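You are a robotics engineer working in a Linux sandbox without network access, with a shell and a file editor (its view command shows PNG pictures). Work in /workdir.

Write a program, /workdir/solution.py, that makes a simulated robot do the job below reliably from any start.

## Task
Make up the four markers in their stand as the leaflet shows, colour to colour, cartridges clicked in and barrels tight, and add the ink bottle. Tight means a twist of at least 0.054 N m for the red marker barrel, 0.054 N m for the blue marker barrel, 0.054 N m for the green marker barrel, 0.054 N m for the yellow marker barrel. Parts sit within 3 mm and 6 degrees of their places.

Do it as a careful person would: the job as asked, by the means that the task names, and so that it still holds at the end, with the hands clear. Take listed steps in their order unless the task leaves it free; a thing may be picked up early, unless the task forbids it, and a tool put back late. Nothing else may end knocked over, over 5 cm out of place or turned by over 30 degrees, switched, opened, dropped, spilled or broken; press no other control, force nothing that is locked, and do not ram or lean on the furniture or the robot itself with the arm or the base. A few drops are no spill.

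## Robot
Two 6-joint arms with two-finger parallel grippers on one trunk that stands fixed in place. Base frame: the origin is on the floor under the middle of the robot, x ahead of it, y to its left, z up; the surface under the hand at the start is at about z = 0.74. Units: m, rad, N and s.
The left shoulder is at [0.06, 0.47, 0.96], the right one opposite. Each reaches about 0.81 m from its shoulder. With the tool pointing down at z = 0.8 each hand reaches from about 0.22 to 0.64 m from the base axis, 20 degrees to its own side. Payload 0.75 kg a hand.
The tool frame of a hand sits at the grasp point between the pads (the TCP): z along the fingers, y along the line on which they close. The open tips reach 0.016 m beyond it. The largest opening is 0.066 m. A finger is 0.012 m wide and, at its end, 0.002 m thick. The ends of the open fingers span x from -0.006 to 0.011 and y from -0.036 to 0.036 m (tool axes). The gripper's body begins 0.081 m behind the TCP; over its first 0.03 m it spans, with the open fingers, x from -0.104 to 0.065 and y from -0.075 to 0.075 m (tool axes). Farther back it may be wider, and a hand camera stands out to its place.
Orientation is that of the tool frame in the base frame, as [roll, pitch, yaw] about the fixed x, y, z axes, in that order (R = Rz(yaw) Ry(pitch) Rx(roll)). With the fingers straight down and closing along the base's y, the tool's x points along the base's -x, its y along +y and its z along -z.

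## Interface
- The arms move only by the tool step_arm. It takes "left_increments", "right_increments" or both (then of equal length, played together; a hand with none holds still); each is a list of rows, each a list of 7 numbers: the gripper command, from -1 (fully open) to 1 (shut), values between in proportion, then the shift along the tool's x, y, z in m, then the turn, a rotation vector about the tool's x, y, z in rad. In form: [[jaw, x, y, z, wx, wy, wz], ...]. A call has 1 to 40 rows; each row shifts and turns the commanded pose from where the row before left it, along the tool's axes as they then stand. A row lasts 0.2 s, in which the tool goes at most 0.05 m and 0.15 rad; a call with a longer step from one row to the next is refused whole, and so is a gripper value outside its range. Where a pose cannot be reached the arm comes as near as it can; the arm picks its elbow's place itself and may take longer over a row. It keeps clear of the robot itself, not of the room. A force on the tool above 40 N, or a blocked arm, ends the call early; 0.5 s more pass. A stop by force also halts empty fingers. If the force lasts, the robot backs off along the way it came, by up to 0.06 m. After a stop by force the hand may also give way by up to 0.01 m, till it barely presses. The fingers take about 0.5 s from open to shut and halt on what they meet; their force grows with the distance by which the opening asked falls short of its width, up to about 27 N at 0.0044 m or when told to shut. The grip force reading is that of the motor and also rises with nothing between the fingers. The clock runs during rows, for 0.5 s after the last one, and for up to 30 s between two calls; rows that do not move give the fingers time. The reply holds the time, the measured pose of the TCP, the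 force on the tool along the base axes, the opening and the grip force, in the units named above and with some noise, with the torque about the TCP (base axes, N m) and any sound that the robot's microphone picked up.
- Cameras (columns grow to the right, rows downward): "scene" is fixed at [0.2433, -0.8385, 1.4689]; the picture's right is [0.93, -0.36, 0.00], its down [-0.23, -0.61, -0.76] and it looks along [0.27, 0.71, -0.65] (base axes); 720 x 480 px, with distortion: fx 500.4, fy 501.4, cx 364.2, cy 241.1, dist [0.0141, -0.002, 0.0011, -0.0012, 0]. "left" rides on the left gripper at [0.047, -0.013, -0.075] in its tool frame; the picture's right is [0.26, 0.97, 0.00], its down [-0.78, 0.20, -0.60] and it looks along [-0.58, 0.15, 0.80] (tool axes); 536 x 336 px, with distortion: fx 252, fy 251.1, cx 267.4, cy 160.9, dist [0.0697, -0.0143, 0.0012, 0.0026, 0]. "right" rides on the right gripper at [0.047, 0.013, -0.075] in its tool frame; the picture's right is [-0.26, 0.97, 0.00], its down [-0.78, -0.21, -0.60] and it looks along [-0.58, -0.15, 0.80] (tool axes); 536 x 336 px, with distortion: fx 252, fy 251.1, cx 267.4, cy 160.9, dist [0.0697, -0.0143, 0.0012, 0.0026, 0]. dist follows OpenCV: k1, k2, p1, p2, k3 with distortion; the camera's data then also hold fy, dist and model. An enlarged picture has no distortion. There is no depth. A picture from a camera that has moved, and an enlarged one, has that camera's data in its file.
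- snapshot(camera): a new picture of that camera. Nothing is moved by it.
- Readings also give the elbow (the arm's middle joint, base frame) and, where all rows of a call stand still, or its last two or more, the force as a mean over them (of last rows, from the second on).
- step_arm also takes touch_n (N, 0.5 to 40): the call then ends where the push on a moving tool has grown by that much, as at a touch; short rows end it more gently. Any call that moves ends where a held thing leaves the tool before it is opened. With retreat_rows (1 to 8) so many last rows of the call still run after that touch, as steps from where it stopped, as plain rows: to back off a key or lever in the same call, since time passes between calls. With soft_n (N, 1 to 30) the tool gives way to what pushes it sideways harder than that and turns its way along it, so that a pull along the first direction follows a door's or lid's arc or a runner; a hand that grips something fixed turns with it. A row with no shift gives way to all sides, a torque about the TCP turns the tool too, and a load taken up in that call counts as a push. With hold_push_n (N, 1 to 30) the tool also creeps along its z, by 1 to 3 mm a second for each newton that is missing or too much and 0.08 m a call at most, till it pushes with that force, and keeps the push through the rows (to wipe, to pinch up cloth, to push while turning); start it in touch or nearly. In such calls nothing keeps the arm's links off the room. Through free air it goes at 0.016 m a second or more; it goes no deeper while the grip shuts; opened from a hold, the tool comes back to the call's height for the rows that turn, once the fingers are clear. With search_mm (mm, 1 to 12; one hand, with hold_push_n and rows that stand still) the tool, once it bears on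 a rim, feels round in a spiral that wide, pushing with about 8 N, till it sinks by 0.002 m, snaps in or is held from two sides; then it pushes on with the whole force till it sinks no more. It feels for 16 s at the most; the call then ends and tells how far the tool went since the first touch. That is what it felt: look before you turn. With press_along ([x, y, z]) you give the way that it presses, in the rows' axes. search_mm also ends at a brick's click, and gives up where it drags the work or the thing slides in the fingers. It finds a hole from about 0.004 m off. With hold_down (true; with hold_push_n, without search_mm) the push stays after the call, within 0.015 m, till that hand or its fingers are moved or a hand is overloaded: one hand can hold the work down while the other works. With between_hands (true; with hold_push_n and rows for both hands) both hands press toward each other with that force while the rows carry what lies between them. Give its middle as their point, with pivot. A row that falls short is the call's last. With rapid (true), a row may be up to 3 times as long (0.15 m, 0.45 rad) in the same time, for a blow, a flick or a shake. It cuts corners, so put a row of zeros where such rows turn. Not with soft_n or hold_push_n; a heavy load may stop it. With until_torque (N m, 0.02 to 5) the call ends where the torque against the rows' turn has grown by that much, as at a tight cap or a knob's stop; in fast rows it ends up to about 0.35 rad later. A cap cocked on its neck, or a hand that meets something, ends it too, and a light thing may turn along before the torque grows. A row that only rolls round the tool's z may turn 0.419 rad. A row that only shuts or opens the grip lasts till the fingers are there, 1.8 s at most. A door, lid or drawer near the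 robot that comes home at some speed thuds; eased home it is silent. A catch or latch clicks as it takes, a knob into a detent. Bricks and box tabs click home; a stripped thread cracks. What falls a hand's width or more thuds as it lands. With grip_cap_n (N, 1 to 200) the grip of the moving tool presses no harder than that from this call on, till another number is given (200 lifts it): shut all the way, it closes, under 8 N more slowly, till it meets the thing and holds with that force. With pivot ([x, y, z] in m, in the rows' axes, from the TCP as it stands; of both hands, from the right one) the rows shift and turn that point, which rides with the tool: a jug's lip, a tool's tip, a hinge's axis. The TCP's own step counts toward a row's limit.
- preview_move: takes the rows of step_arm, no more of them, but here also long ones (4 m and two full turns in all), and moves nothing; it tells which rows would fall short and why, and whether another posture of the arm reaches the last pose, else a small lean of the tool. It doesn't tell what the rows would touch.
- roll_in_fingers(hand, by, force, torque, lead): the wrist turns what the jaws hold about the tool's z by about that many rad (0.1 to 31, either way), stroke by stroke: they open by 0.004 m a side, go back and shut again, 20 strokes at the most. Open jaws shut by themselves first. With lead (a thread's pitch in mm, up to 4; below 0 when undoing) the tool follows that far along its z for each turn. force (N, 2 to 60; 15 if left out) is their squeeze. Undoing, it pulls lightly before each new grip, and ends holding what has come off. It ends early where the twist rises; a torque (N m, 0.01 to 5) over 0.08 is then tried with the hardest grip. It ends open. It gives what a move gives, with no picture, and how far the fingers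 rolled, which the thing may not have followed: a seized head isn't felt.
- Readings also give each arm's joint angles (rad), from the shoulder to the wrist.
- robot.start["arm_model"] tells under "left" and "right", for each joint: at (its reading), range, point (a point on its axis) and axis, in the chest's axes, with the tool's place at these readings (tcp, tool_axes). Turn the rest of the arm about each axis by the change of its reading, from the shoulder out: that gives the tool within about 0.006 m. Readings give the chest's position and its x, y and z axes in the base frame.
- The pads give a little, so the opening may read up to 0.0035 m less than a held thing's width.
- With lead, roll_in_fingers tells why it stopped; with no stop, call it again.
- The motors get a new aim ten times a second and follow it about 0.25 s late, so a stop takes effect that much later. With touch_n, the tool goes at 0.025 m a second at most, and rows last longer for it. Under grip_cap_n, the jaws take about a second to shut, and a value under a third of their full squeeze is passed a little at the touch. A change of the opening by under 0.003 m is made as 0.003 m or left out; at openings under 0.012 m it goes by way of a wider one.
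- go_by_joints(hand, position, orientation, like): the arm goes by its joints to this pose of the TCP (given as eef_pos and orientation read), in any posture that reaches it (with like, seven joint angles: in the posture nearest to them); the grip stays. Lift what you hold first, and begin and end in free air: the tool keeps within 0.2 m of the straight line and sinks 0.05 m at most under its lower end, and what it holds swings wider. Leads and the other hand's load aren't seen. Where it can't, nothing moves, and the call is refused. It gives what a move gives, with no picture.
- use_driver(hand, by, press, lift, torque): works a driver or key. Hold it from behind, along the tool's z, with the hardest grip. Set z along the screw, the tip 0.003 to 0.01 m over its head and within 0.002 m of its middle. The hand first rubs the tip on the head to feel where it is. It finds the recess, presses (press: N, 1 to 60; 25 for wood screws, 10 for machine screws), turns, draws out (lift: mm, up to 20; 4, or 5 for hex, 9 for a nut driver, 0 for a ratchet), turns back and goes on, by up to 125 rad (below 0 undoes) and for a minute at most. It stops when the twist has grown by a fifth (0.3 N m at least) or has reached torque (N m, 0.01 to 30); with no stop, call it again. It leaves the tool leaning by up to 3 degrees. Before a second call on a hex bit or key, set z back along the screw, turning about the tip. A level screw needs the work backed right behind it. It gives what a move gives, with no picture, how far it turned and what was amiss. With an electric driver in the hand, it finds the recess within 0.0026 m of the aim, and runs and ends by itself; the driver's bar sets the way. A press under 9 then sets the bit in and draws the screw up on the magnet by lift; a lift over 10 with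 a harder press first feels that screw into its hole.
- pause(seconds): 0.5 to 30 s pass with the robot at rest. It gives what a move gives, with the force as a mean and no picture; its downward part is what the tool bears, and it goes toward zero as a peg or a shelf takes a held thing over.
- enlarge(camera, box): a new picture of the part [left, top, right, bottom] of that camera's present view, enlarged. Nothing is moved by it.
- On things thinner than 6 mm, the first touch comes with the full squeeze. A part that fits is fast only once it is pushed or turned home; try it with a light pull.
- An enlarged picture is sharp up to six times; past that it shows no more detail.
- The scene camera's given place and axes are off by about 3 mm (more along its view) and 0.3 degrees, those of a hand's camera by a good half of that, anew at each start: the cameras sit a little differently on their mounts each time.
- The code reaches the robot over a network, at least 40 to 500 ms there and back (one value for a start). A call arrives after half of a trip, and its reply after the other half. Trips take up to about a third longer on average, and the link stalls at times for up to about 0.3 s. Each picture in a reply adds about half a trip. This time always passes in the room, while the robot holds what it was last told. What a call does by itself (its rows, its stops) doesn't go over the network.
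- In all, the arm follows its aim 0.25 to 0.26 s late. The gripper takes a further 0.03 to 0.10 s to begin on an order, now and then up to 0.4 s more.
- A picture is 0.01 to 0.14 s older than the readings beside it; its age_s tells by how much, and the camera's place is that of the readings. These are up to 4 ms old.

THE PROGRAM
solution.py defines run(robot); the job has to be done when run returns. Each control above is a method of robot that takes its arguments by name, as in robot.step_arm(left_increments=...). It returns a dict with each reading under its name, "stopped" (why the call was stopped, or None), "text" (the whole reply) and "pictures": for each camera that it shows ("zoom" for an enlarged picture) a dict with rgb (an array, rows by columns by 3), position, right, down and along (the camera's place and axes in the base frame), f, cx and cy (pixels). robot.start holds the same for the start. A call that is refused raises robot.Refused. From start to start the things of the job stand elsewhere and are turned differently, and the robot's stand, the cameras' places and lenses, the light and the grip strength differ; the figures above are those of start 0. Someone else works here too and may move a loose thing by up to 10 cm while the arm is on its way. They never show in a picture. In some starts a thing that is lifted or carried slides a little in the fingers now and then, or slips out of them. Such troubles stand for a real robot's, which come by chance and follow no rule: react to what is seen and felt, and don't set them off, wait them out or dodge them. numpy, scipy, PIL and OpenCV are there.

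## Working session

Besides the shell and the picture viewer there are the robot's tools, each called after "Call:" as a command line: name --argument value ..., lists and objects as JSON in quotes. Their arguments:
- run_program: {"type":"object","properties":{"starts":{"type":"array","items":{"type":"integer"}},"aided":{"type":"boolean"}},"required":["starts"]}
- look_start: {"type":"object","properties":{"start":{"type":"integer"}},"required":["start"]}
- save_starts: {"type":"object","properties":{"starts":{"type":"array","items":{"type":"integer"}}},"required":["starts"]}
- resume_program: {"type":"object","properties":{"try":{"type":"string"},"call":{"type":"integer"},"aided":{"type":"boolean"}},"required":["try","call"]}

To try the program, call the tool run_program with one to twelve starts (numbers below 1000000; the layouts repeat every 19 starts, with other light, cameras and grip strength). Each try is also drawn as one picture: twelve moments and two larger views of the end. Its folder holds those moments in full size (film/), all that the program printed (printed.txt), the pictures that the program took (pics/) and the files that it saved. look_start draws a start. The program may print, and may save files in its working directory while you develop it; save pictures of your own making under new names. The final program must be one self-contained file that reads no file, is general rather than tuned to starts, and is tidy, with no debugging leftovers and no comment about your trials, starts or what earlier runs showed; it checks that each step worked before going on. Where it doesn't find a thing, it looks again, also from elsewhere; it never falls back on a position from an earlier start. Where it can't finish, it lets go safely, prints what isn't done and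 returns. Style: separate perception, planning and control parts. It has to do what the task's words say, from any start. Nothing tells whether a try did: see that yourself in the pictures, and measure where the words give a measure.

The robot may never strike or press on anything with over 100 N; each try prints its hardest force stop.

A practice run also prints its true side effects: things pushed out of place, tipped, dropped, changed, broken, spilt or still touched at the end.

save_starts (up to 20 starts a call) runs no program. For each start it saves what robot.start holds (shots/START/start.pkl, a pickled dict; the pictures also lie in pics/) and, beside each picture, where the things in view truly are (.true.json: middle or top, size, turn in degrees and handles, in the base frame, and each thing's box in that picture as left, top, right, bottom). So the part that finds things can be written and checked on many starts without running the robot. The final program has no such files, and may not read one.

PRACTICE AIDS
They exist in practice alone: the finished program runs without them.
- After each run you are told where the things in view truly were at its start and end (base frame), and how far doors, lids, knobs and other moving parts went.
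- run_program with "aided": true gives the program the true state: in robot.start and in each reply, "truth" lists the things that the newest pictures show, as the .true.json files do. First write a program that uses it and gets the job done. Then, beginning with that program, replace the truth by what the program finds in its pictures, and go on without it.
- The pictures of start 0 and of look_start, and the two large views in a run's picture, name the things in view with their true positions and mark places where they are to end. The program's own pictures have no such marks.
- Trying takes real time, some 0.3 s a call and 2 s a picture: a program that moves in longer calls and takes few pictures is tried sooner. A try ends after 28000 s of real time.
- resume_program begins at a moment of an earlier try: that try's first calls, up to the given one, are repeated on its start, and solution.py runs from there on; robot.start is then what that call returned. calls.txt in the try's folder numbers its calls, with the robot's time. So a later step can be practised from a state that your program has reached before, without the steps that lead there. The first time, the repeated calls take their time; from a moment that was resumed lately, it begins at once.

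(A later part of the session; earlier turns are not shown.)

```bash
cd /workdir; cat src/f_plan.py
```

```text
# ======================================================================
# Planning: the scene, and what the hand would touch in it
# ======================================================================


BODY_FRONT, BODY_TOP = 0.19, 0.855   # the robot's own trunk, with the margin that the arms keep from it
SEAT_HEIGHT = {NIB: -0.030, CARTRIDGE: 0.012, BARREL: 0.012, BOTTLE: -0.012}   # of each part's foot, over the stand's top


def frustum(z0, x0, y0, z1, x1, y1, spacing):
    """Points all over a block with a rectangle at each end; lengths in mm, the result in m."""
    counts = [int(size / spacing) + 2 for size in (np.ptp([*x0, *x1]), np.ptp([*y0, *y1]), abs(z1 - z0))]
    u, v, w = (grid.ravel() for grid in np.meshgrid(*(np.linspace(0, 1, count) for count in counts)))
    ends = [np.column_stack([x[0] + u * (x[1] - x[0]), y[0] + v * (y[1] - y[0]), np.full(len(u), z)])
            for x, y, z in ((x0, y0, z0), (x1, y1, z1))]
    return (ends[0] + w[:, None] * (ends[1] - ends[0]))[(u * (1 - u) * v * (1 - v) * w * (1 - w)) == 0] / 1000


def block(x, y, z, spacing=11):
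    return frustum(z[0], x, y, z[1], x, y, spacing)


def finger_points(fineness):
    return np.vstack([frustum(17.4, (-1.7, 8), (0, 2), 0, (-8, 11.6), (0, 9.5), 5 / fineness),
                      frustum(0, (-8, 11.6), (0, 9.5), -25, (-19, 18), (2, 21), 8 / fineness),
                      frustum(-25, (-24, 24), (3, 24), -68, (-30, 32), (6, 31), 11 / fineness)])


FINGER, FINE_FINGER = finger_points(1), finger_points(3)
HAND_BODY = np.vstack([block((-38, 35), (-81, 81), (-65, -100)), block((35, 69), (-32, 32), (-62, -92)),
                       block((-113, -60), (-28, 28), (-86, -137)), block((-60, 15), (-30, 30), (-100, -130), 15),
                       block((-40, 40), (-40, 40), (-130, -240), 20)])


def hand_points(opening, finger=FINGER):
    finger = finger + EY * opening / 2
    return np.vstack([finger, finger * [1, -1, 1], HAND_BODY])


def box_distance(points, half):
    beyond = np.abs(points) - half
    return np.linalg.norm(np.maximum(beyond, 0), axis=-1) + np.minimum(beyond.max(-1), 0)


class Part:
    """A part and its pose, which is None while the part is in a hand or its whereabouts are unknown."""

    def __init__(self, shape, colour=None, T=None):
        self.shape, self.colour, self.T = shape, colour, T
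        self.name = f"{colour} {shape.kind}" if colour else shape.kind
        self.in_stand = self.done = False

    @property
    def middle(self):
        return apply(self.T, EZ * self.shape.length / 2)

    @property
    def upright(self):
        return self.T[2, 2] > 0.8

    def distance(self, points):
        local = apply(inv(self.T), points)
        low, high, radius = self.shape.cylinders.T
        out = np.hypot(local[:, 0], local[:, 1])[:, None] - radius
        beyond = np.maximum(low - local[:, 2:], local[:, 2:] - high)
        return float(np.min(np.hypot(np.maximum(out, 0), np.maximum(beyond, 0)) + np.minimum(np.maximum(out, beyond), 0)))


class Scene:
    """What is known of the things on the table."""

    def __init__(self):
        self.stand = None
        self.parts = {(shape, colour): Part(shape, colour) for shape in (NIB, CARTRIDGE, BARREL) for colour in COLOURS}
        self.parts[BOTTLE, None] = Part(BOTTLE)
        self.collars, self.boards = [], {}
        self.front, self.back = 0.3, 0.62
        self.level = 0.0   # how much higher than their nominal heights the floors appeared at the last close look

    def things(self):
        return [part for part in [*self.parts.values(), *self.collars] if part.T is not None]

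    def floors_near(self, point):
        """The heights that a part seen at about a point may rest on."""
        return sorted(set(self.floor(point + 0.015 * ring(4))))

    def in_work_area(self, point):
        return self.front - 0.1 < point[0] < self.back - 0.02 and abs(point[1]) < 0.9

    def on_board(self, point):
        return self.floor(point) > TABLE_Z

    def add_collars(self, poses):
        for T in poses:
            if all(norm(T[:3, 3] - old.T[:3, 3]) > 0.018 for old in self.collars):
                self.collars.append(Part(COLLAR, None, T))

    def rest(self, part, T, close=False):
        """Take a loose part to be at a pose, set down flat if it nearly is. A close look tells the floor's level."""
        part.T, part.in_stand = T, False
        axis = EZ if part.upright else unit(T[:3, 2] * [1, 1, 0])
        under = part.shape.length / 2 if part.upright else part.shape.radius
        afloat = part.middle[2] - under - self.floor(part.middle)
        if angle_between(axis, T[:3, 2]) < 0.09 and abs(afloat) < 0.006:
            if close:
                self.level = float(np.clip(afloat, -0.003, 0.003))
            middle = part.middle + EZ * (self.level - afloat)
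            part.T = pose(turn_between(T[:3, 2], axis) @ T[:3, :3], middle - axis * part.shape.length / 2)

    def put_stand(self, T):
        """Take the stand, with all that is in it, to be at a new pose."""
        T = stand_pose(place_of(T))
        for part in self.things():
            if part.in_stand:
                part.T = T @ inv(self.stand) @ part.T
        self.stand = T

    def seat(self, part, stand=None):
        """A part's pose once it is in place."""
        x = RECESS_X if part.shape is BOTTLE else SOCKET_X[part.colour]
        return (self.stand if stand is None else stand) @ shift(x, 0.0, SEAT_HEIGHT[part.shape])

    def filled(self):
        return [part.colour or "bottle" for part in self.things() if part.in_stand]

    def floor(self, points):
        """Height of the table, or of the board on it, under points."""
        points = np.asarray(points, float)
        height = np.full(points.shape[:-1], TABLE_Z)
        for board in self.boards.values():
            height[np.all(np.abs(apply(inv(board), points)[..., :2]) < BOARD_HALF, axis=-1)] = BOARD_TOP
        return height

    def clearance(self, points, ignore=(), enough=0.03):
        """Least distance of points from the scene, up to `enough`; `ignore` may hold parts, "stand" and "floor"."""
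        least = min(enough, np.min(self.back + 0.25 * (points[:, 2] - TABLE_Z) - points[:, 0]))
        points = points[points[:, 2] < 0.885 + enough]
        if not len(points):
            return least
        least = min(least, np.min(np.maximum(points[:, 0] - BODY_FRONT, points[:, 2] - BODY_TOP)))
        if "floor" not in ignore:
            least = min(least, np.min(points[:, 2] - self.floor(points)) - self.level)
        if "stand" not in ignore:
            local = apply(inv(self.stand), points) + EZ * STAND_HEIGHT / 2
            least = min(least, box_distance(local, (*STAND_HALF, STAND_HEIGHT / 2)).min())
        for part in self.things():
            if part not in ignore:
                near = np.abs(points - part.middle).max(1) < part.shape.length / 2 + part.shape.radius + max(least, 0)
                if near.any():
                    least = min(least, part.distance(points[near]) + (0.0 if part.upright else 0.002))
        return least


def grasp_pose(lean, height, pad=PAD):
    """A part's pose in the tool frame when pinched at a height; at a positive lean its foot is on the camera's side."""
    up = np.array([-math.sin(lean), 0.0, -math.cos(lean)])
    return pose(np.column_stack([EY, np.cross(up, EY), up]), pad - up * height)


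def arm_points(kin, q, points):
    """Points over an arm's forearm and its hand."""
    elbow, wrist = kin.chain(q)[:2]
    forearm = np.linspace(elbow, wrist, 12)[:, None] + 0.035 * np.vstack([np.eye(3), -np.eye(3)])
    return np.vstack([forearm.reshape(-1, 3), apply(kin.forward(q), points)])


def route(kin, scene, start, goal, points, others, margin=0.012):
    """Joint stations that take the hand through free air, clear of the `others` points too, or None."""
    others = cKDTree(others)

    def gap(q):
        cloud = arm_points(kin, q, points)
        return min(scene.clearance(cloud), others.query(cloud, distance_upper_bound=0.06)[0].min() - 0.02)

    def free(a, b):
        count = int(np.max(np.abs(b - a) * [30, 30, 25, 8, 12, 8])) + 2
        needed = np.minimum(margin, np.minimum(gap(a) + 0.004 * np.arange(count), gap(b) + 0.004 * np.arange(count)[::-1]))
        return all(gap(a + (b - a) * k / (count - 1)) > needed[k] - 0.003 for k in range(count))

    def lifted(q, height):
        over = kin.inverse(raised(kin.forward(q), height))
        return over if over is not None else q - np.array([0, height / 0.5, 0, 0, 0, 0])

    if free(start, goal):
        return [goal]
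    for height in (0.04, 0.08, 0.13, 0.2):
        first, last = lifted(start, height), lifted(goal, height)
        if free(start, first) and free(last, goal):
            for tuck in (0.0, 0.25, 0.5):
                middle = (first + last) / 2 - np.array([0, tuck, -0.5 * tuck, 0, 0, 0])
                if free(first, middle) and free(middle, last):
                    return [first, middle, last, goal]
    return None


def merit(kin, scene, poses, points, ignore=()):
    """How good a run of tool poses is for the arm's joints and for clearance (up to 2), or None if it won't do."""
    leeway, gap = 0.25, 0.008
    joints = [kin.inverse(T, 0.04) for T in poses]
    if any(q is None for q in joints) or np.ptp(joints, axis=0).max() > 0.9:
        return None
    for T, q in zip(poses, joints):
        leeway, gap = min(leeway, kin.leeway(q)), scene.clearance(apply(T, points), ignore, gap)
        if gap < 0.0012:
            return None
    return math.sqrt(leeway / 0.25) + math.sqrt(gap / 0.008)


class Pick:
    """A way to pinch a part: the tool's pose, the part's width between the fingers and the opening to come in with."""

    def __init__(self, merit, tool, width, opening):
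        self.merit, self.tool, self.width, self.opening = merit, tool, width, opening
        self.leave = None   # where the part is to be put down again, if it is only being moved


def best_pick(options):
    return max(options, key=lambda pick: pick.merit, default=None)


def best_of(ways):
    return max(ways, key=lambda way: way[0], default=None)


def try_pick(kin, scene, part, tool, width, cost=0.0):
    """The pick near a tool pose with the widest opening that there is room for, if there is any."""
    if tool[2, 2] > -0.5 or kin.inverse(tool, 0.04) is None:
        return None
    for slack in (0.016, 0.011, 0.007):
        opening = min(width + slack, FULL_OPENING)
        tips = apply(tool, [[x, side * opening / 2, TIP_Z] for side in (-1, 1) for x in TIP_X])
        lift = max(0.0, np.max(scene.floor(tips) + scene.level + 0.0025 - tips[:, 2]))
        if not part.upright and tips[:, 2].reshape(2, 2).min(1).mean() + lift > apply(tool, PAD)[2] - 0.0018:
            continue
        T = raised(tool, lift)
        poses = [T, backed(T, 0.02), backed(T, 0.05), raised(T, GRIPS[part.shape][3])]
        value = merit(kin, scene, poses, hand_points(opening), [part])
        if value is not None:
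            return Pick(value + 40 * slack - cost, T, width, opening)
    return None


def picks(kin, scene, part, lean, height, cost=0.0):
    """The ways to pinch a part across its axis at a height, the fingers leaning to it by an angle."""
    low, high, radii = part.shape.cylinders.T
    width = 2 * radii[(high > height - 0.0065) & (part.upright | (low < height + 0.0065))].max()
    if not part.upright:
        level = math.atan2(-part.T[2, 0], part.T[2, 1])
        turns = [(level + flip + tilt, 3 * abs(tilt)) for flip in (0.0, math.pi) for tilt in (0.0, -0.15, 0.15)]
    elif part.shape is NIB:
        turns = [(turn, 0.0) for turn in np.arange(6) * math.pi / 3 + math.pi / 6]
    else:
        turns = [(turn, 0.0) for turn in np.arange(24) * math.pi / 12]
    options = (try_pick(kin, scene, part, turned(part.T, turn) @ inv(grasp_pose(math.radians(lean), height)), width,
                        cost + extra) for turn, extra in turns)
    return [pick for pick in options if pick]


def lengthwise_picks(kin, scene, part, cost):
    """The ways to pinch a short lying part by its two ends."""
    if part.upright or part.shape.length > FULL_OPENING - 0.01:
        return []
    options = []
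    for sign, tilt in itertools.product((1, -1), (0.0, -0.3, 0.3)):
        y = sign * part.T[:3, 2]
        z = rot(y * tilt) @ unit(y * y[2] - EZ)
        tool = pose(np.column_stack([np.cross(y, z), y, z]), part.middle) @ pose(p=-PAD)
        options.append(try_pick(kin, scene, part, tool, part.shape.length, cost + abs(tilt)))
    return [pick for pick in options if pick]


def placements(kin, scene, part, grasp, target, turns, lift, ignore=()):
    """The ways (merit, tool pose) to put a held part at a target, turned about its axis by any of the given angles."""
    points = hand_points(2 * part.shape.radius + 0.009)
    for turn in turns:
        tool = turned(target, turn) @ inv(grasp)
        value = merit(kin, scene, [tool, backed(tool, 0.03), raised(tool, lift)], points, [part, *ignore])
        if value is not None:
            yield value, tool


def in_sight(view, points):
    """Share of some points that a picture shows clear of its borders and of the fingers."""
    pixels = view.pixels(points)
    ahead = apply(inv(view.frame), points)[:, 2] > 0.02
    return float(np.mean(ahead & view.inside(pixels, 8) & (view.sample(pixels, view.hidden) < 0.5)))


def facing(mount, target, azimuth, elevation, distance, spin=0.0, row=-0.22):
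    """The tool pose whose camera looks down at a target, which then shows a little above the picture's middle."""
    ray = mount[:3, :3] @ unit([0.0, row, 1.0])
    sight = flat(azimuth) * math.cos(elevation) - EZ * math.sin(elevation)
    R = pointing(azimuth, 0.0, spin)
    R = turn_between(R @ ray, sight) @ R
    return pose(R, target - distance * sight - R @ mount[:3, 3])


def viewpoints(kin, mount, scene, target, distances, points, elevations=(0.8, 1.1, 1.4)):
    """Joint angles from which the hand's camera has a target in view, with the hand well clear of everything."""
    found = []
    for distance, elevation, azimuth, spin in itertools.product(
            distances, elevations, np.arange(12) * math.pi / 6, np.arange(4) * math.pi / 2):
        tool = facing(mount, target, azimuth, elevation, distance, spin)
        q = kin.inverse(tool, 0.15) if tool[2, 2] < -0.6 else None
        if q is not None and abs(q[3]) < 1.8 and abs(q[5]) < 2.6 and scene.clearance(apply(tool, points)) > 0.025:
            found.append(q)
    return found


def effort(a, b):
    return norm((a - b) * [2.0, 2.0, 2.0, 1.0, 1.0, 0.7])


# Per kind of part: the height at which to pinch it, the leans of the fingers to it (degrees, the best first) when
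# it stands and when it lies, and how far to lift it.
GRIPS = {NIB: (0.038, (30, 20, 40, 50, 10, 0), (48, 52, 44, 56, 60, 64), 0.04),
         CARTRIDGE: (0.053, (15, 20, 10, 25, 30, 0, 36, 42), (50, 54, 46, 58, 62), 0.035),
         BARREL: (0.070, (0, 10, 20, 30), (50, 54, 46, 58, 62), 0.045),
         BOTTLE: (0.055, (0, 10, 20, 30, 40), (50, 54, 46, 58, 62), 0.04)}
OFFER_LEANS = (110, 120, 100, 130, 90)   # of fingers that take a lying part to hand it on, away from its top
OFFER_HEIGHT = {NIB: 0.023, CARTRIDGE: 0.030, BARREL: 0.038, BOTTLE: 0.022}
MEETING_HEIGHT, MEETING_SLACK = 0.90, 0.012
HOVER = 0.004   # of a part's foot over what it goes into


def entry_height(shape):
    """How far over its seat a part is when its foot is level with the top of what it goes into."""
    below = {CARTRIDGE: NIB, BARREL: CARTRIDGE}.get(shape)
    return (SEAT_HEIGHT[below] + below.length if below else 0.0) - SEAT_HEIGHT[shape]


def best_seating(kin, scene, part, grasp):
    """The best way (merit, tool pose) to bring a part in a given grasp to its seat, or None."""
    turns = np.arange(6) * math.pi / 3 if part.shape is NIB else np.arange(24) * math.pi / 12
    short = 0.005 if part.shape is NIB else 0.0
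    options = placements(kin, scene, part, grasp, raised(scene.seat(part), short), turns,
                         entry_height(part.shape) + HOVER + 0.01 - short)
    return best_of((value, raised(tool, -short)) for value, tool in options)


def best_transfer(kin, scene, part, quick=False):
    """The best pick from which a part can go straight to its seat, or None."""
    height, standing, lying_down, _ = GRIPS[part.shape]
    leans, options = standing if part.upright else lying_down, []
    for rank, lean in enumerate(leans[:3] if quick else leans):
        pick = best_pick(picks(kin, scene, part, lean, height, 0.06 * rank))
        seating = pick and best_seating(kin, scene, part, inv(pick.tool) @ part.T)
        if seating:
            pick.merit += seating[0] - 2
            options.append(pick)
    return best_pick(options)


def free_spots(scene, part):
    """Places on the boards and on the table next to them with room around, the nearest to a part first."""
    spots = []
    for board in scene.boards.values():
        for x, y in itertools.product(np.arange(-0.12, 0.13, 0.03), np.arange(-0.21, 0.22, 0.03)):
            spot = apply(board, [x, y, 0.0])
            around = spot + ring(8) * (part.shape.length / 2 + 0.008)
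            floors = scene.floor(around)
            spot[2] = around[:, 2] = floors.max() + 0.01
            if np.ptp(floors) == 0 and around[:, 0].min() > scene.front + 0.01:
                if scene.clearance(np.vstack([around, spot]), [part, "floor"]) > 0.008:
                    spots.append(spot - EZ * 0.01)
    return sorted(spots, key=lambda spot: norm(spot - part.middle))


def best_restaging(kin, scene, part, onward):
    """A pick that moves a part to where `onward()` finds a good way to take it, or None."""
    height, standing, _, lift = GRIPS[part.shape]
    if part.upright:
        options = [pick for rank, lean in enumerate(standing) for pick in picks(kin, scene, part, lean, height, 0.06 * rank)]
    else:
        options = lengthwise_picks(kin, scene, part, 0.7)
        for lean, share in itertools.product((90, 75, 105, 60, 120), (0.6, 0.75, 0.45, 0.87, 0.96)):
            cost = 0.004 * abs(lean - 90) + abs(share - 0.6)
            options += picks(kin, scene, part, lean, share * part.shape.length, cost)
    pick = best_pick(options)
    if pick is None:
        return None
    was, ways = part.T, []
    ground = pose(p=[*part.middle[:2], apply(was, part.shape.hull())[:, 2].min()])
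    for rank, spot in enumerate(free_spots(scene, part)[::2]):
        for turn in np.arange(-3, 5) * math.pi / 4:
            move = pose(rot(EZ * turn), spot) @ inv(ground)
            tool = move @ pick.tool
            down = merit(kin, scene, [tool, raised(tool, lift)], hand_points(pick.opening), [part, "floor"])
            if down is not None:
                part.T = move @ was
                following = onward()
                part.T = was
                if following:
                    ways.append((down + following.merit - 0.03 * rank - 0.03 * abs(turn), move @ was))
        if len(ways) > 8:
            break
    if not ways:
        return None
    pick.leave = best_of(ways)[1]
    return pick


def meetings(shape, given):
    """The grasps (merit, grasp) in which a second hand can take a part by its top from a hand that holds it."""
    width = 2 * shape.radius
    other = cKDTree(apply(inv(given), hand_points(width + 0.004, FINE_FINGER)))
    points, found = np.vstack([hand_points(width), hand_points(width + MEETING_SLACK)]), []
    needed = np.where(points[:, 2] > -0.012, 0.0025, 0.012)
    turns = np.arange(6) * math.pi / 3 + math.pi / 6 if shape is NIB else np.arange(12) * math.pi / 6
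    for lean, turn in itertools.product((0, 15, 30), turns):
        grasp = turned(grasp_pose(math.radians(lean), GRIPS[shape][0]), turn)
        room = min(np.min(other.query(apply(inv(grasp), points - EZ * back), distance_upper_bound=0.04)[0] / needed)
                   for back in (0.0, 0.015, 0.04))
        if room > 1:
            found.append((0.5 * min(room, 2.5) - 0.02 * abs(lean - 15), grasp))
    return sorted(found, key=lambda way: -way[0])


def best_handover(giver, taker, scene, part, given):
    """The best way (merit, giver's tool pose, taker's grasp) to pass a held part on in the air, or None."""
    ways, side = [], np.sign(taker.shoulder[1])
    for value, grasp in meetings(part.shape, given):
        seating = best_seating(taker, scene, part, grasp)
        if seating is None:
            continue
        for x, azimuth, tilt, spin in itertools.product((0.37, 0.43), -side * np.radians([60, 90, 120]),
                                                        (0.4, 0.7, 1.0), np.arange(12) * math.pi / 6):
            taking = pose(pointing(azimuth, tilt, spin), [x, 0.0, MEETING_HEIGHT])
            giving = taking @ grasp @ inv(given)
            joints = [giver.inverse(giving, 0.15), taker.inverse(taking, 0.15)]
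            if all(q is not None for q in joints) and giver.inverse(backed(giving, 0.08), 0.1) is not None:
                if taker.inverse(backed(taking, 0.08), 0.1) is not None:
                    ease = sum(min(kin.leeway(q), 0.4) - 0.1 * abs(q[3]) for kin, q in zip((giver, taker), joints))
                    ways.append((value + seating[0] + ease, giving, grasp))
        if len(ways) > 40:
            break
    for way in sorted(ways, key=lambda way: -way[0]):
        if all(scene.clearance(apply(T, hand_points(0.03))) > 0.02 for T in (way[1], way[1] @ given @ inv(way[2]))):
            return way
    return None


def best_offer(giver, taker, scene, part, quick=False):
    """The best pick of a lying part from which the other hand can take it over and seat it, or None."""
    options = [pick for rank, lean in enumerate(OFFER_LEANS[:1] if quick else OFFER_LEANS) for sign in (1, -1)
               for pick in picks(giver, scene, part, sign * lean, OFFER_HEIGHT[part.shape], 0.08 * rank)]
    for pick in sorted(options, key=lambda pick: -pick.merit)[:4]:
        if quick or best_handover(giver, taker, scene, part, inv(pick.tool) @ part.T):
            return pick
    return None
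```

```bash
cd /workdir; cat src/d_find.py src/e_calib.py; cat exp/base2.py exp/e13.py exp/e18.py exp/e19.py exp/e20.py
```

```text
# ======================================================================
# Perception: finding the things in pictures
# ======================================================================

TABLE_Z = 0.740
STAND_TOP = TABLE_Z + STAND_HEIGHT
BOARD_TOP = TABLE_Z + BOARD_HEIGHT
LOOSE = np.array([0.05, 0.05, 0.05, 0.3, 0.3, 0.3])


def material_map(view, material):
    if material not in view.maps:
        view.maps[material] = likeness(cv2.GaussianBlur(view.rgb, (0, 0), 0.7), material, view.white) * (1 - view.hidden)
    return view.maps[material]


def patches(view, material, least=5):
    """Pixel lists of the connected patches of a material, the largest first."""
    mask = material_map(view, material) > 0.5
    count, labels, stats, _ = cv2.connectedComponentsWithStats(mask.astype(np.uint8))
    order = [k for k in np.argsort(-stats[:, cv2.CC_STAT_AREA]) if k and stats[k, cv2.CC_STAT_AREA] >= least]
    return [np.argwhere(labels == k)[:, ::-1].astype(float) for k in order[:12]]


def surface_score(view, points, material):
    """Mean likeness of the picture to a material at some points; those out of sight count as unlike."""
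    pixels = view.pixels(points)
    return float(np.mean(view.sample(pixels, material_map(view, material)) * view.inside(pixels)))


def find_stand(view, filled=()):
    """The stand's best fit in a picture, found by its row of coloured labels, or None."""
    eye = view.frame[:3, 3]
    spots = {colour: [view.on_plane(patch.mean(0), STAND_TOP) for patch in patches(view, colour)] for colour in COLOURS}
    wood = np.array([[x, y, 0] for x in np.linspace(-0.13, 0.13, 6) for y in (-0.012, 0.03)])
    guesses = []
    for first, second in itertools.combinations(COLOURS, 2):
        for a, b in itertools.product(spots[first], spots[second]):
            scale = (SOCKET_X[second] - SOCKET_X[first]) / (norm(b - a) + 1e-9)
            if 0.75 < scale < 1.35:
                T = pose(rot(EZ * heading(b - a)), eye + (a - eye) * scale) @ shift(-SOCKET_X[first], -LABEL_Y)
                score = sum(surface_score(view, apply(T, [[x, LABEL_Y, 0]]), colour) for colour, x in SOCKET_X.items())
                guesses.append((score * surface_score(view, apply(T, wood), "wood"), T))
    guesses.sort(key=lambda guess: -guess[0])
    fits = [fit_outline([view], lambda e: stand_outline(e, filled), T, LOOSE, (12, 8, 5, 3, 2))
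            for score, T in guesses[:3] if score > 0.5]
    fits = [fit for fit in fits if fit.support > 0.5 and fit.count > 80 and fit.T[2, 2] > 0.95]
    return max(fits, key=lambda fit: fit.support * fit.count, default=None)


def hiding(view, things):
    """The view with the pixels of some things, each a shape and its pose, marked as hidden."""
    view = copy.copy(view)
    view.hidden, view.maps = view.hidden.copy(), {}
    for shape, T in things:
        points = apply(inv(view.frame) @ T, shape.hull(0.0007))
        if points[:, 2].min() > 0.01:
            pixels = np.clip(view.project(points), -4000, 4000)
            cv2.fillConvexPoly(view.hidden, cv2.convexHull(np.round(pixels).astype(np.int32)), 1.0)
    return view


def lying(centre, azimuth, shape):
    """Pose of a part that lies with its middle at `centre` and its top end toward an azimuth."""
    up = flat(azimuth)
    return pose(np.column_stack([np.cross(EZ, up), EZ, up]), centre - up * shape.length / 2)


def slide_outline(view, outline, T, reach, normal=EZ):
    """Slide a posed outline over the picture to where its materials lie inside it and not outside.

    Returns the score (up to 1) and the pose, moved in the plane of the given normal.
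    """
    points, tangents, inward, materials, weights, _ = outline.arrays()
    if not len(points):
        return 0.0, T
    points, origin = apply(T, points), T[:3, 3]
    pixels = view.pixels(points)
    along = unit(view.pixels(points + 1e-4 * tangents @ T[:3, :3].T) - pixels)
    normals = np.column_stack([-along[:, 1], along[:, 0]])
    normals *= np.sign(np.sum(normals * (view.pixels(points + 1e-4 * inward @ T[:3, :3].T) - pixels), 1))[:, None]
    per_metre = view.focal[0] / norm(origin - view.frame[:3, 3])
    steps = np.arange(-reach, reach + 1e-6, 0.0015) * per_metre
    slides = np.stack(np.meshgrid(steps, steps), -1).reshape(-1, 1, 2)
    weights = weights * np.where(materials == "white", 0.3, 1.0) * (materials != "crease")
    score = np.zeros(len(slides))
    for material in set(materials) - {"shade", "crease"}:
        rows, image = materials == material, material_map(view, material)
        for sign in (1, -1):
            probes = slides + pixels[rows] + sign * max(0.0014 * per_metre, 1.8) * normals[rows]
            score += sign * (view.sample(probes, image) * view.inside(probes)) @ weights[rows]
    best = np.argmax(score)
    middle = points.mean(0)
    move = view.on_plane(view.pixels(middle) + slides[best, 0], middle @ normal, normal) - middle
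    return score[best] / (np.sum(weights) + 1e-9), pose(p=move) @ T


def resting_poses(shape, view, pixel, floors):
    """The ways a part may stand or lie on the given floors so that its coloured middle shows at a pixel."""
    middle = 0.6 * shape.length if shape in (NIB, CARTRIDGE) else 0.45 * shape.length
    for floor in floors:
        yield pose(p=view.on_plane(pixel, floor + middle) - EZ * middle)
        if shape is not COLLAR:
            centre = view.on_plane(pixel, floor + shape.radius)
            for azimuth in np.arange(24) * math.pi / 12:
                yield lying(centre - flat(azimuth) * (middle - shape.length / 2), azimuth, shape)


def seen_span(shape, T):
    """The heights of a loose part that show: a standing cartridge has its foot in a collar."""
    return (COLLAR.length + 0.002 if shape is CARTRIDGE and T[2, 2] > 0.8 else -1.0), 1.0


def fit_part(views, shape, colour, T, spread=(0.004, 0.003, 0.1), reach=0.004, span=None):
    """Fit a part near a pose; `spread` gives the doubt of its level place, of its height and of its lean."""
    span = seen_span(shape, T) if span is None else span
    pixels = reach * max(view.focal[0] / norm(view.frame[:3, 3] - T[:3, 3]) for view in views)
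    shifts = np.sqrt(np.square(T[:3, :3]).T @ np.square([spread[0], spread[0], spread[1]]))
    return fit_outline(views, lambda eye: shape.outline(eye, colour, span), T, [*shifts, *[spread[2]] * 3],
                       np.maximum(np.array([1.0, 0.5, 0.25, 0.0]) * pixels, [4, 3, 3, 2]))


def find_parts(view, shape, colour, floors, allowed):
    """Fits of all parts of one kind and colour in a picture, the best first.

    `floors(point)` gives the heights that a part seen there may rest on, `allowed(point)` whether it may be there.
    """
    material = {BOTTLE: "dark", COLLAR: "pale wood"}.get(shape, colour)
    eye, fits = view.frame[:3, 3], []
    for patch in patches(view, material):
        pixel = patch.mean(0)
        place = view.on_plane(pixel, BOARD_TOP + shape.radius)
        area = len(patch) * (norm(place - eye) / view.focal[0]) ** 2 / (2 * shape.radius * shape.length)
        if not (0.08 < area < 5 and allowed(place)):
            continue
        guesses = sorted((slide_outline(view, shape.outline(apply(inv(T), eye), colour, seen_span(shape, T)), T, 0.015)
                          for T in resting_poses(shape, view, pixel, floors(place))), key=lambda guess: -guess[0])
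        for score, T in guesses[:3]:
            if score > max(0.3, 0.75 * guesses[0][0]):
                fit = fit_part([view], shape, colour, T, (0.01, 0.004, 0.12))
                fit.score = score * fit.support
                if fit.support > 0.45 and fit.count > 15:
                    fits.append(fit)
    distinct = []
    for fit in sorted(fits, key=lambda fit: -fit.score):
        middle = EZ * shape.length / 2
        if all(norm(apply(fit.T, middle) - apply(other.T, middle)) > 0.015 for other in distinct):
            distinct.append(fit)
    return distinct


def agreed_parts(views, shape, colour, floors, allowed):
    """Fits of one kind of part from several pictures, scored by how well all the pictures bear each of them out."""
    fits = sorted((fit for view in views for fit in find_parts(view, shape, colour, floors, allowed)),
                  key=lambda fit: -fit.score)[:6]
    for fit in fits:
        checks = [fit_part([view], shape, colour, fit.T, (0.002, 0.001, 0.03), 0.003) for view in views]
        seen = [check.support for check in checks if check.tried > 0.6 * fit.tried]
        fit.score *= np.mean(seen + [0.5])
    return sorted(fits, key=lambda fit: -fit.score)


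def find_collars(view, on_board):
    """Poses of the wooden collars that stand on the boards."""
    fits = find_parts(view, COLLAR, None, lambda point: [BOARD_TOP], on_board)
    return [pose(p=fit.T[:3, 3]) for fit in fits if fit.score > 0.3]


def find_held(view, shape, colour, grasp):
    """The best fit of a part that the fingers should hold in a given grasp, though it may have slid or rolled."""
    eye, expected = view.frame[:3, 3], view.tool @ grasp
    fits = [fit_part([view], shape, colour, expected, (0.002, 0.002, 0.04), 0.003, (-1, 1))]
    if fits[0].support < 0.75 or fits[0].rms > 0.7:
        guesses = []
        for lean in (0.0, -0.12, 0.12, -0.25, 0.25, -0.4, 0.4):
            T = view.tool @ pose(p=PAD) @ pose(rot(EY * lean)) @ pose(p=-PAD) @ grasp
            normal = unit(np.cross(T[:3, 2], view.tool[:3, 1]))
            normal = normal * np.sign(normal @ (eye - T[:3, 3]))
            for along in (-0.006, 0.0, 0.006):
                moved = T @ shift(z=along)
                guesses.append((slide_outline(view, shape.outline(apply(inv(moved), eye), colour), moved, 0.009, normal),
                                0.1 * abs(lean)))
        guesses.sort(key=lambda guess: guess[1] - guess[0][0])
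        rolls = np.radians([0, 15, 30, -15] if shape is NIB else [0])
        fits += [fit_part([view], shape, colour, turned(T, roll), (0.003, 0.003, 0.1), 0.003, (-1, 1))
                 for T in [expected] + [guess[0][1] for guess in guesses[:3]] for roll in rolls]
    usual = max(fits[0].tried, 1)
    for fit in fits:
        between = abs(apply(inv(view.tool) @ fit.T, EZ * shape.length / 2)[1])
        fit.score = fit.support * min(1.0, fit.tried / usual) - 0.1 * fit.rms - 50 * max(0.0, between - 0.0015)
    fits[0].score += 0.04
    best = max(fits, key=lambda fit: fit.score)
    roll = heading((inv(expected) @ best.T)[:3, 0])
    best.T = turned(best.T, (wrap(roll, math.pi / 3) if shape is NIB else 0.0) - roll)
    return best


def find_board(views, side):
    """The best fit of the parts board on one side (1 for left), or None."""
    points = np.vstack([np.zeros((0, 3))] + [view.on_plane(patch[::7], BOARD_TOP) for view in views
                                             for patch in patches(view, "mat", 400)])
    points = points[(np.abs(points[:, 0] - 0.46) < 0.3) & (np.abs(points[:, 1] - side * 0.35) < 0.45)]
    if len(points) < 100:
        return None
    cells = np.zeros((90, 120), np.float32)
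    corner = np.array([0.01, side * 0.35 - 0.6, BOARD_TOP])
    cells[tuple(((points - corner)[:, :2] / 0.01).astype(int).T)] = 1
    guesses = []
    for yaw in np.radians(np.arange(-40, 41, 5)):
        grid = np.abs((np.stack(np.mgrid[-22:23, -22:23], -1) * 0.01) @ rot(EZ * yaw)[:2, :2])
        score = cv2.filter2D(cells, -1, np.all(grid < BOARD_HALF, -1).astype(np.float32), borderType=cv2.BORDER_CONSTANT)
        middle = np.argwhere(score > score.max() - 0.5).mean(0)
        guesses.append((score.max(), pose(rot(EZ * yaw), corner + np.append(middle + 0.5, 0) * 0.01)))
    fits = [fit_outline(views, board_outline, T, [0.03, 0.03, 0.003, 0.01, 0.01, 0.15], (20, 10, 5, 3))
            for _, T in sorted(guesses, key=lambda guess: -guess[0])[:3]]
    best = max(fits, key=lambda fit: fit.count)
    return best if best.support > 0.35 else None


# ======================================================================
# Perception: the arms' errors, from sightings of the stand
# ======================================================================


def stand_pose(place):
    return pose(rot(EZ * place[2]), [place[0], place[1], STAND_TOP])


def place_of(T):
    return np.array([T[0, 3], T[1, 3], heading(T[:3, 0])])


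class Sighting:
    """The stand as one hand saw it: its pose in the tool frame, and how far to trust that."""

    def __init__(self, kinematics, view, fit):
        self.kin, self.joints = kinematics, view.joints
        self.seen = inv(view.tool) @ fit.T
        lever = np.eye(6)
        lever[:3, 3:] = np.cross(inv(self.seen)[:3, 3], np.eye(3)).T
        wobble = lever @ np.diag(np.square([0.0003] * 3 + [0.002] * 3)) @ lever.T
        floor = np.diag(np.square([0.0003] * 3 + [0.004, 0.002, 0.001]))
        self.whiten = np.linalg.inv(np.linalg.cholesky(2 * fit.covariance + wobble + floor))

    def stand(self):
        return self.kin.forward(self.joints) @ self.seen

    def misfit(self, place):
        return self.whiten @ untwist(inv(self.stand()) @ stand_pose(place))


ERROR_SPREAD = np.array([0.015] * 3 + [0.05] * 3 + [0.004] * 3 + [0.008] * 3 + [0.0015] * 3 + [0.004] * 3)


def calibrate(groups):
    """Set the arms' errors so that in each group of sightings the stand lies level at one place; returns the places."""
    arms = list({id(s.kin): s.kin for group in groups for s in group}.values())
    count = len(ERROR_SPREAD) * len(arms)

    def residuals(x):
        errors = x[:count].reshape(len(arms), -1)
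        for kin, error in zip(arms, errors):
            kin.set_errors(error.copy())
        return np.concatenate([s.misfit(place) for group, place in zip(groups, x[count:].reshape(-1, 3)) for s in group]
                              + list(errors / ERROR_SPREAD))

    x = np.concatenate([kin.errors for kin in arms] + [place_of(group[-1].stand()) for group in groups])
    x = least_squares(residuals, x, loss="soft_l1", f_scale=2.0, x_scale=0.01, max_nfev=15, ftol=1e-3).x
    residuals(x)
    return x[count:].reshape(-1, 3)


def camera_mount(views, given_mount):
    """The camera's true pose on the hand, from where the wide open fingers show in its pictures."""
    local = [copy.copy(view) for view in views]
    for view in local:
        view.frame, view.hidden = given_mount, np.zeros_like(view.hidden)
    fit = fit_outline(local, lambda eye: finger_outline(eye, FULL_OPENING), np.eye(4), [0.002] * 3 + [0.003] * 3,
                      (10, 6, 3, 2))
    return inv(fit.T) @ given_mount

import pickle
np.set_printoptions(precision=4,suppress=True,linewidth=200)
_Link=Link
class Link(_Link):
    def __init__(s,robot): super().__init__(robot);s.truth={};s.n=0;s.note(robot.start);s.views=[]
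    def note(s,r):
        for t in (r.get('truth') or []): s.truth[t['name']]=t
    def call(s,n,**k):
        r=super().call(n,**k);s.note(r)
        s.n+=1
        for key in r:
            if 'reach' in key or 'sound' in key or 'hear' in key or 'micro' in key or 'stopped in' in key and 'it sank' not in r[key]: print('   !',key,r[key])
        return r
def mm(T): return (untwist(T)*[1000,1000,1000,57.3,57.3,57.3]).round(1)
def show(a,tag,goal=None):
    T=a.tool
    print(tag,a.link.state['time_s'],T[:3,3],'' if goal is None else ('err',((T[:3,3]-goal[:3,3])*1000).round(1).tolist(),round(float(np.degrees(norm(rotvec(T[:3,:3].T@goal[:3,:3])))),2)),'lag',((a.aim-a.read_joints()-a.friction(a.joints)[0])*1000).round(0),'F',a.reading('force'),a.reading('ft_torque'),'w',a.opening,a.reading('gripper_force'))
def keep(k,tag,v,**x):
    w=copy.copy(v);w.rgb=w.rgb.astype(np.uint8);w.maps={};w.hidden=None if w.hidden is None else w.hidden.astype(np.uint8)
    k.views.append((tag,w.__dict__,x));pickle.dump(k.views[-1],open(f'view_{len(k.views):03d}_{tag}.pkl','wb'))
def camera_over(a,target,R,d,px=(0,-.25)):
    axis=R@a.mount[:3,:3]@unit([px[0],px[1],1])
    return pose(R,target-d*axis-R@a.mount[:3,3])
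def setup(robot):
    k=K_[0]=Link(robot)
    A={h:Arm(k,h,Kinematics(robot.start['arm_model'][h],np.array([0,0,.96]))) for h in('left','right')}
    return k,A
def park(a):
    s=np.sign(a.kin.shoulder[1]);a.swing(a.kin.inverse(pose(pointing(0),[.33,s*.42,1.0])))
def calib(k,a,S,n=7,seed=0):
    rng=np.random.default_rng(seed);G=[];V=[];C=[]
    for i in range(3000):
        az=heading(S[:3,3]-a.kin.shoulder)
        R=pointing(az+rng.uniform(-1.2,1.2),rng.uniform(0,.7),rng.uniform(-2.5,2.5))
        T=camera_over(a,S[:3,3],R,rng.uniform(.2,.36));q=a.kin.inverse(T,.15)
        if q is None or T[2,3]<.88 or T[0,3]>.52 or abs(q[3])>1.7 or (T@a.mount)[2,3]-.78<.6*norm((T@a.mount-S)[:3,3]): continue
        C.append(q)
    C=np.array(C);pick=[C[np.argmin(np.abs(C-a.joints).max(1))]]
    while len(pick)<n: pick.append(C[np.argmax(np.min([np.linalg.norm((C-p)*[2,2,2,1,1,.7],axis=1) for p in pick],0))])
    while pick:
        q=pick.pop(int(np.argmin([np.abs(p-a.joints).max() for p in pick])))
        a.swing(q);v=a.look();V.append(v)
    a.mount=camera_mount(V,a.given_mount);a.white=np.median([v.white for v in V],0)
    for v in V:
        v.frame=v.tool@a.mount;v.white=a.white;v.maps={};f=find_stand(v)
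        if f: G.append(Sighting(a.kin,v,f))
        else: keep(k,'nostand',v)
    print(a.name,len(C),'mount',mm(inv(a.given_mount)@a.mount),'white',a.white)
    return G
def prepare(robot,hands='LR'):
    k,A=setup(robot);L,R=A['left'],A['right']
    t=k.truth['marker stand'];S=stand_pose([*t['centre'][:2],np.radians(t['yaw'])]);G=[]
    park(L)
    if 'R' in hands: G+=calib(k,R,S)
    park(R)
    if 'L' in hands: G+=calib(k,L,S);park(L)
    P=calibrate([G]);print('stand',P,'true',place_of(S),[round(norm(s.misfit(P[0]))/2.45,1) for s in G])
    for a in(L,R): print(np.degrees(a.kin.errors[:6]).round(1),(a.kin.errors[6:]*1000).round(1))
    return k,L,R,stand_pose(P[0])
def eye_at(a,target,az,elev,d,roll=0.,px=(0,-.3)):
    """tool pose whose camera looks at target along azimuth az, elev below horizontal"""
    want=flat(az)*math.cos(elev)-EZ*math.sin(elev);R0=pointing(az,0,roll)
    R=turn_between(R0@a.mount[:3,:3]@unit([px[0],px[1],1]),want)@R0
    return camera_over(a,np.array(target),R,d,px)
def true_pose(t,K):
    c=np.array(t['centre'])
    if t['tilt']>45:
        z=-flat(np.radians(t['yaw']+90));x=np.cross(EZ,z);return pose(np.column_stack([x,np.cross(z,x),z]),c-z*K.length/2)
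    return pose(rot(EZ*np.radians(t['yaw'])),c-EZ*K.length/2)
def true_scene(k,S):
    sc=Scene();sc.stand=S
    for p in sc.parts.values():
        if p.name in k.truth: p.T=true_pose(k.truth[p.name],p.shape)
    return sc
def tru(k,n): t=k.truth.get(n);return t and (t['centre'],t['yaw'],t['tilt'])
def save(k,tag,*st):
    r,s=k.robot,k.state;k.robot=k.state=None;V=k.views;k.views=[]
    ids={id(x):n for n,x in dict(NIB=NIB,CARTRIDGE=CARTRIDGE,BARREL=BARREL,BOTTLE=BOTTLE,COLLAR=COLLAR).items()}
    class P(pickle.Pickler):
        def persistent_id(s,o):
            if isinstance(o,type) and o.__name__ in globals() and globals()[o.__name__] is o: return o.__name__
            return ids.get(id(o))
    P(open(f'state_{tag}.pkl','wb')).dump((k,*st));k.robot,k.state,k.views=r,s,V;print('SAVED',tag,'call',k.n,k.state['time_s'])
def restore(robot,f):
    class U(pickle.Unpickler):
        def persistent_load(s,n): return globals()[n]
    st=U(open(f,'rb')).load();st[0].robot=robot;st[0].state=robot.start;K_[0]=st[0]
    for h in st[1:3]: h.arm.aim_known=False;h.arm.free_excess=np.zeros(6)
    return st
K_=[None];QUIET=set()
def dbg(tag,a,b=None,c=None,part=None):
    k=K_[0]
    if tag in QUIET: return
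    if isinstance(a,Arm):
        T=a.tool;print(' ',tag,k.n,'' if b is None else ((T[:3,3]-b[:3,3])*1000).round(1),'lag',((a.aim-a.joints-a.friction(a.joints)[0])*1000).round(0),'F',a.reading('force'),'w',a.opening)
    elif isinstance(a,View):
        keep(k,tag,a,T=b and b.T,kind=part and part.shape.kind,colour=part and part.colour,prior=c)
        print(' ',tag,k.n,f'v{len(k.views)}',b and (mm(inv(c)@b.T).tolist(),round(b.support,2),b.count),tru(k,part.name) if part else '')
    else: print(' ',tag,k.n,a,b if b is not None else '')
def rel(k,p):
    t=k.truth[p.name];s=k.truth['marker stand'];S=pose(rot(EZ*np.radians(s['yaw'])),np.array(s['centre'])+[0,0,.02])
    return ((apply(inv(S),t['centre'])-[SOCKET_X.get(p.colour,RECESS_X),0,p.shape.length/2])*1000).round(1).tolist(),round(wrap(t['yaw']-s['yaw'],60),1),t['tilt']
def said(text): return ' | '.join(l for l in text.splitlines() if not l.startswith(('left_','right_','chest','left joints','right joints','picture','time_s','truth')))[:500]
def stock(H,sc,views,parts):
    C=sorted(((f,p) for p in parts for f in agreed_parts(views,p.shape,p.colour,sc.floors_near,sc.in_work_area)),key=lambda x:-x[0].score)
    for p in parts: p.T=None
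    for f,p in C:
        m=apply(f.T,EZ*p.shape.length/2)
        if p.T is None and f.score>.2 and all(o.colour!=p.colour or o.T is None or norm(o.middle-m)>.03 for o in parts):
            p.T=f.T;print(p.name,round(f.score,2),((p.middle-K_[0].truth[p.name]['centre'])*1000).round(),end='; ')
    F=agreed_parts(views,COLLAR,None,lambda p:[BOARD_TOP],sc.in_work_area);sc.add_collars(F,.3);print([round(f.score,2) for f in F],[c.T[:3,3].round(3).tolist() for c in sc.collars])
def run(robot):
    k,L,R,S=prepare(robot);sc=Scene();sc.stand=S;sc.back=.68
    HL,HR=Hand(L,sc),Hand(R,sc);HL.park();HR.park()
    for H,by,kinds in((HL,.286,(NIB,CARTRIDGE)),(HR,-.385,(BARREL,BOTTLE))):
        V=[]
        for x,y in((.36,-.06),(.36,.06),(.5,.06),(.5,-.06)):
            V.append(H.look_at(np.array([x,by+y,BOARD_TOP]),unlike=V));keep(k,'survey',V[-1])
        sc.boards[H.side]=find_board(V,H.side).T
        stock(H,sc,V,[p for p in sc.parts.values() if p.shape in kinds]);H.park()
    save(k,'survey',HL,HR,sc)
def done(k,H,p):
    H.arm.look();print('IN',rel(k,p));H.let_go();H.withdraw(.05);keep(k,'out',H.arm.look());print('END',rel(k,p));p.T=H.scene.seat(p);p.in_stand=True
def run(robot):
    k,HL,HR,sc=restore(robot,'/workdir/runs/026_start10/state_gotyellow.pkl');L,R=HL.arm,HR.arm;p=HR.held;QUIET.update({'meet','receive','shut','stand'})
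    g=sc.parts[NIB,'green'];g.T=sc.seat(g)
    for i in range(3):
        print(HR.insert(5));done(k,HR,p);HR.park()
        P=[p for p in sc.things() if p.shape is NIB and not p.in_stand]
        if not P: break
        w=best_of((w.merit,p,w) for p in P for w in [best_offer(L.kin,R.kin,sc,p)] if w)
        if not w:
            _,p,w=best_of((w.merit,p,w) for p in P for w in [best_restaging(L.kin,sc,p,lambda:best_offer(L.kin,R.kin,sc,p,True))] if w)
            L.grip(w.opening);HL.inspect(p,w.tool);w=best_restaging(L.kin,sc,p,lambda:best_offer(L.kin,R.kin,sc,p,True));HL.take(p,w);print('restage',L.opening,w.width);HL.put_down(w.leave);w=best_offer(L.kin,R.kin,sc,p)
        else: _,p,w=w
        L.grip(w.opening);HL.inspect(p,w.tool);w=best_offer(L.kin,R.kin,sc,p)
        HL.take(p,w);HL.check_held();HR.receive();HL.park()
    save(k,'nibs',HL,HR,sc)
    for c in('red','blue'):
        p=sc.parts[CARTRIDGE,c];w=best_transfer(L.kin,sc,p);print(c,w.merit,np.degrees(angle_between(w.tool[:3,2],-EZ)))
        L.grip(w.opening);HL.inspect(p,w.tool);w=best_transfer(L.kin,sc,p);HL.take(p,w);HL.check_held();save(k,'cart'+c,HL,HR,sc)
        print(HL.insert(8));L.look();print(rel(k,p))
        for F in(14,20,26): print(F,said(L.feel(-EZ,F,rows=10)));dbg('pressed',L);L.look();print(rel(k,p))
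        L.relax();done(k,HL,p)
    HL.park();save(k,'carts',HL,HR,sc)
def done(k,H,p):
    H.let_go();H.withdraw(.05);keep(k,'out',H.arm.look());print('END',rel(k,p));p.T=H.scene.seat(p);p.in_stand=True
def run(robot):
    k,HL,HR,sc=restore(robot,'/workdir/runs/030_start10/state_nibs.pkl');L,R=HL.arm,HR.arm;QUIET.update({'meet','receive','shut','stand'})
    for c in('red','blue'):
        p=sc.parts[CARTRIDGE,c];w=best_transfer(L.kin,sc,p);print(c,w.merit,np.degrees(angle_between(w.tool[:3,2],-EZ)))
        L.grip(w.opening);HL.inspect(p,w.tool);w=best_transfer(L.kin,sc,p);HL.take(p,w);HL.check_held();save(k,'cart'+c,HL,HR,sc)
        print(HL.insert(6));keep(k,'in',L.look());print(rel(k,p))
        for F in(12,18,24): print(F,said(L.feel(-EZ,F,rows=10)));dbg('pressed',L,L.tool);L.look();print(rel(k,p),tru(k,'marker stand'))
        L.relax();done(k,HL,p)
    HL.park();save(k,'carts',HL,HR,sc)
def run(robot):
    k,HL,HR,sc=restore(robot,'/workdir/runs/031_start10/state_carts.pkl');L,R=HL.arm,HR.arm;QUIET.update({'meet','receive','shut','stand'})
    for c in('red','blue'):
        p=sc.parts[CARTRIDGE,c];w=best_pick(picks(R.kin,sc,p,0,.054));R.grip(w.opening)
        HR.go(backed(w.tool,.05));HR.stand_in(R.look(),.006);w=best_pick(picks(R.kin,sc,p,0,.054));tool=w.tool
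        R.glide(backed(tool,.02));R.settle(backed(tool,.02),PAD,(.0008,.0008,.003));R.glide(tool,.005);R.settle(tool,PAD,(.0006,.0006,.003));R.grip(0,2);dbg('grip',R,tool);T0=R.tool
        if c=='blue':
            R.glide(raised(T0,.008),.004);R.look();print('pulled',rel(k,p),rel(k,sc.parts[NIB,c]));R.glide(T0,.004)
        for F in(6,12,18,24,30):
            R.push(-EZ*F,apply(inv(R.tool)@p.T,[0,0,.054]),4,2);dbg(f'push {F}',R,T0);print(said(k.state['text']),k.state['stopped'])
        R.look();print(rel(k,p),rel(k,sc.parts[NIB,c]));R.relax();dbg('relaxed',R,T0)
        R.glide(raised(T0,.008),.004);keep(k,'pull',R.look());print('pulled',rel(k,p),rel(k,sc.parts[NIB,c]));R.glide(T0,.004)
        R.grip(.02,2);HR.withdraw(.05);R.look();print(rel(k,p))
    print(list(k.state));HR.park();save(k,'pressed',HL,HR,sc)
```

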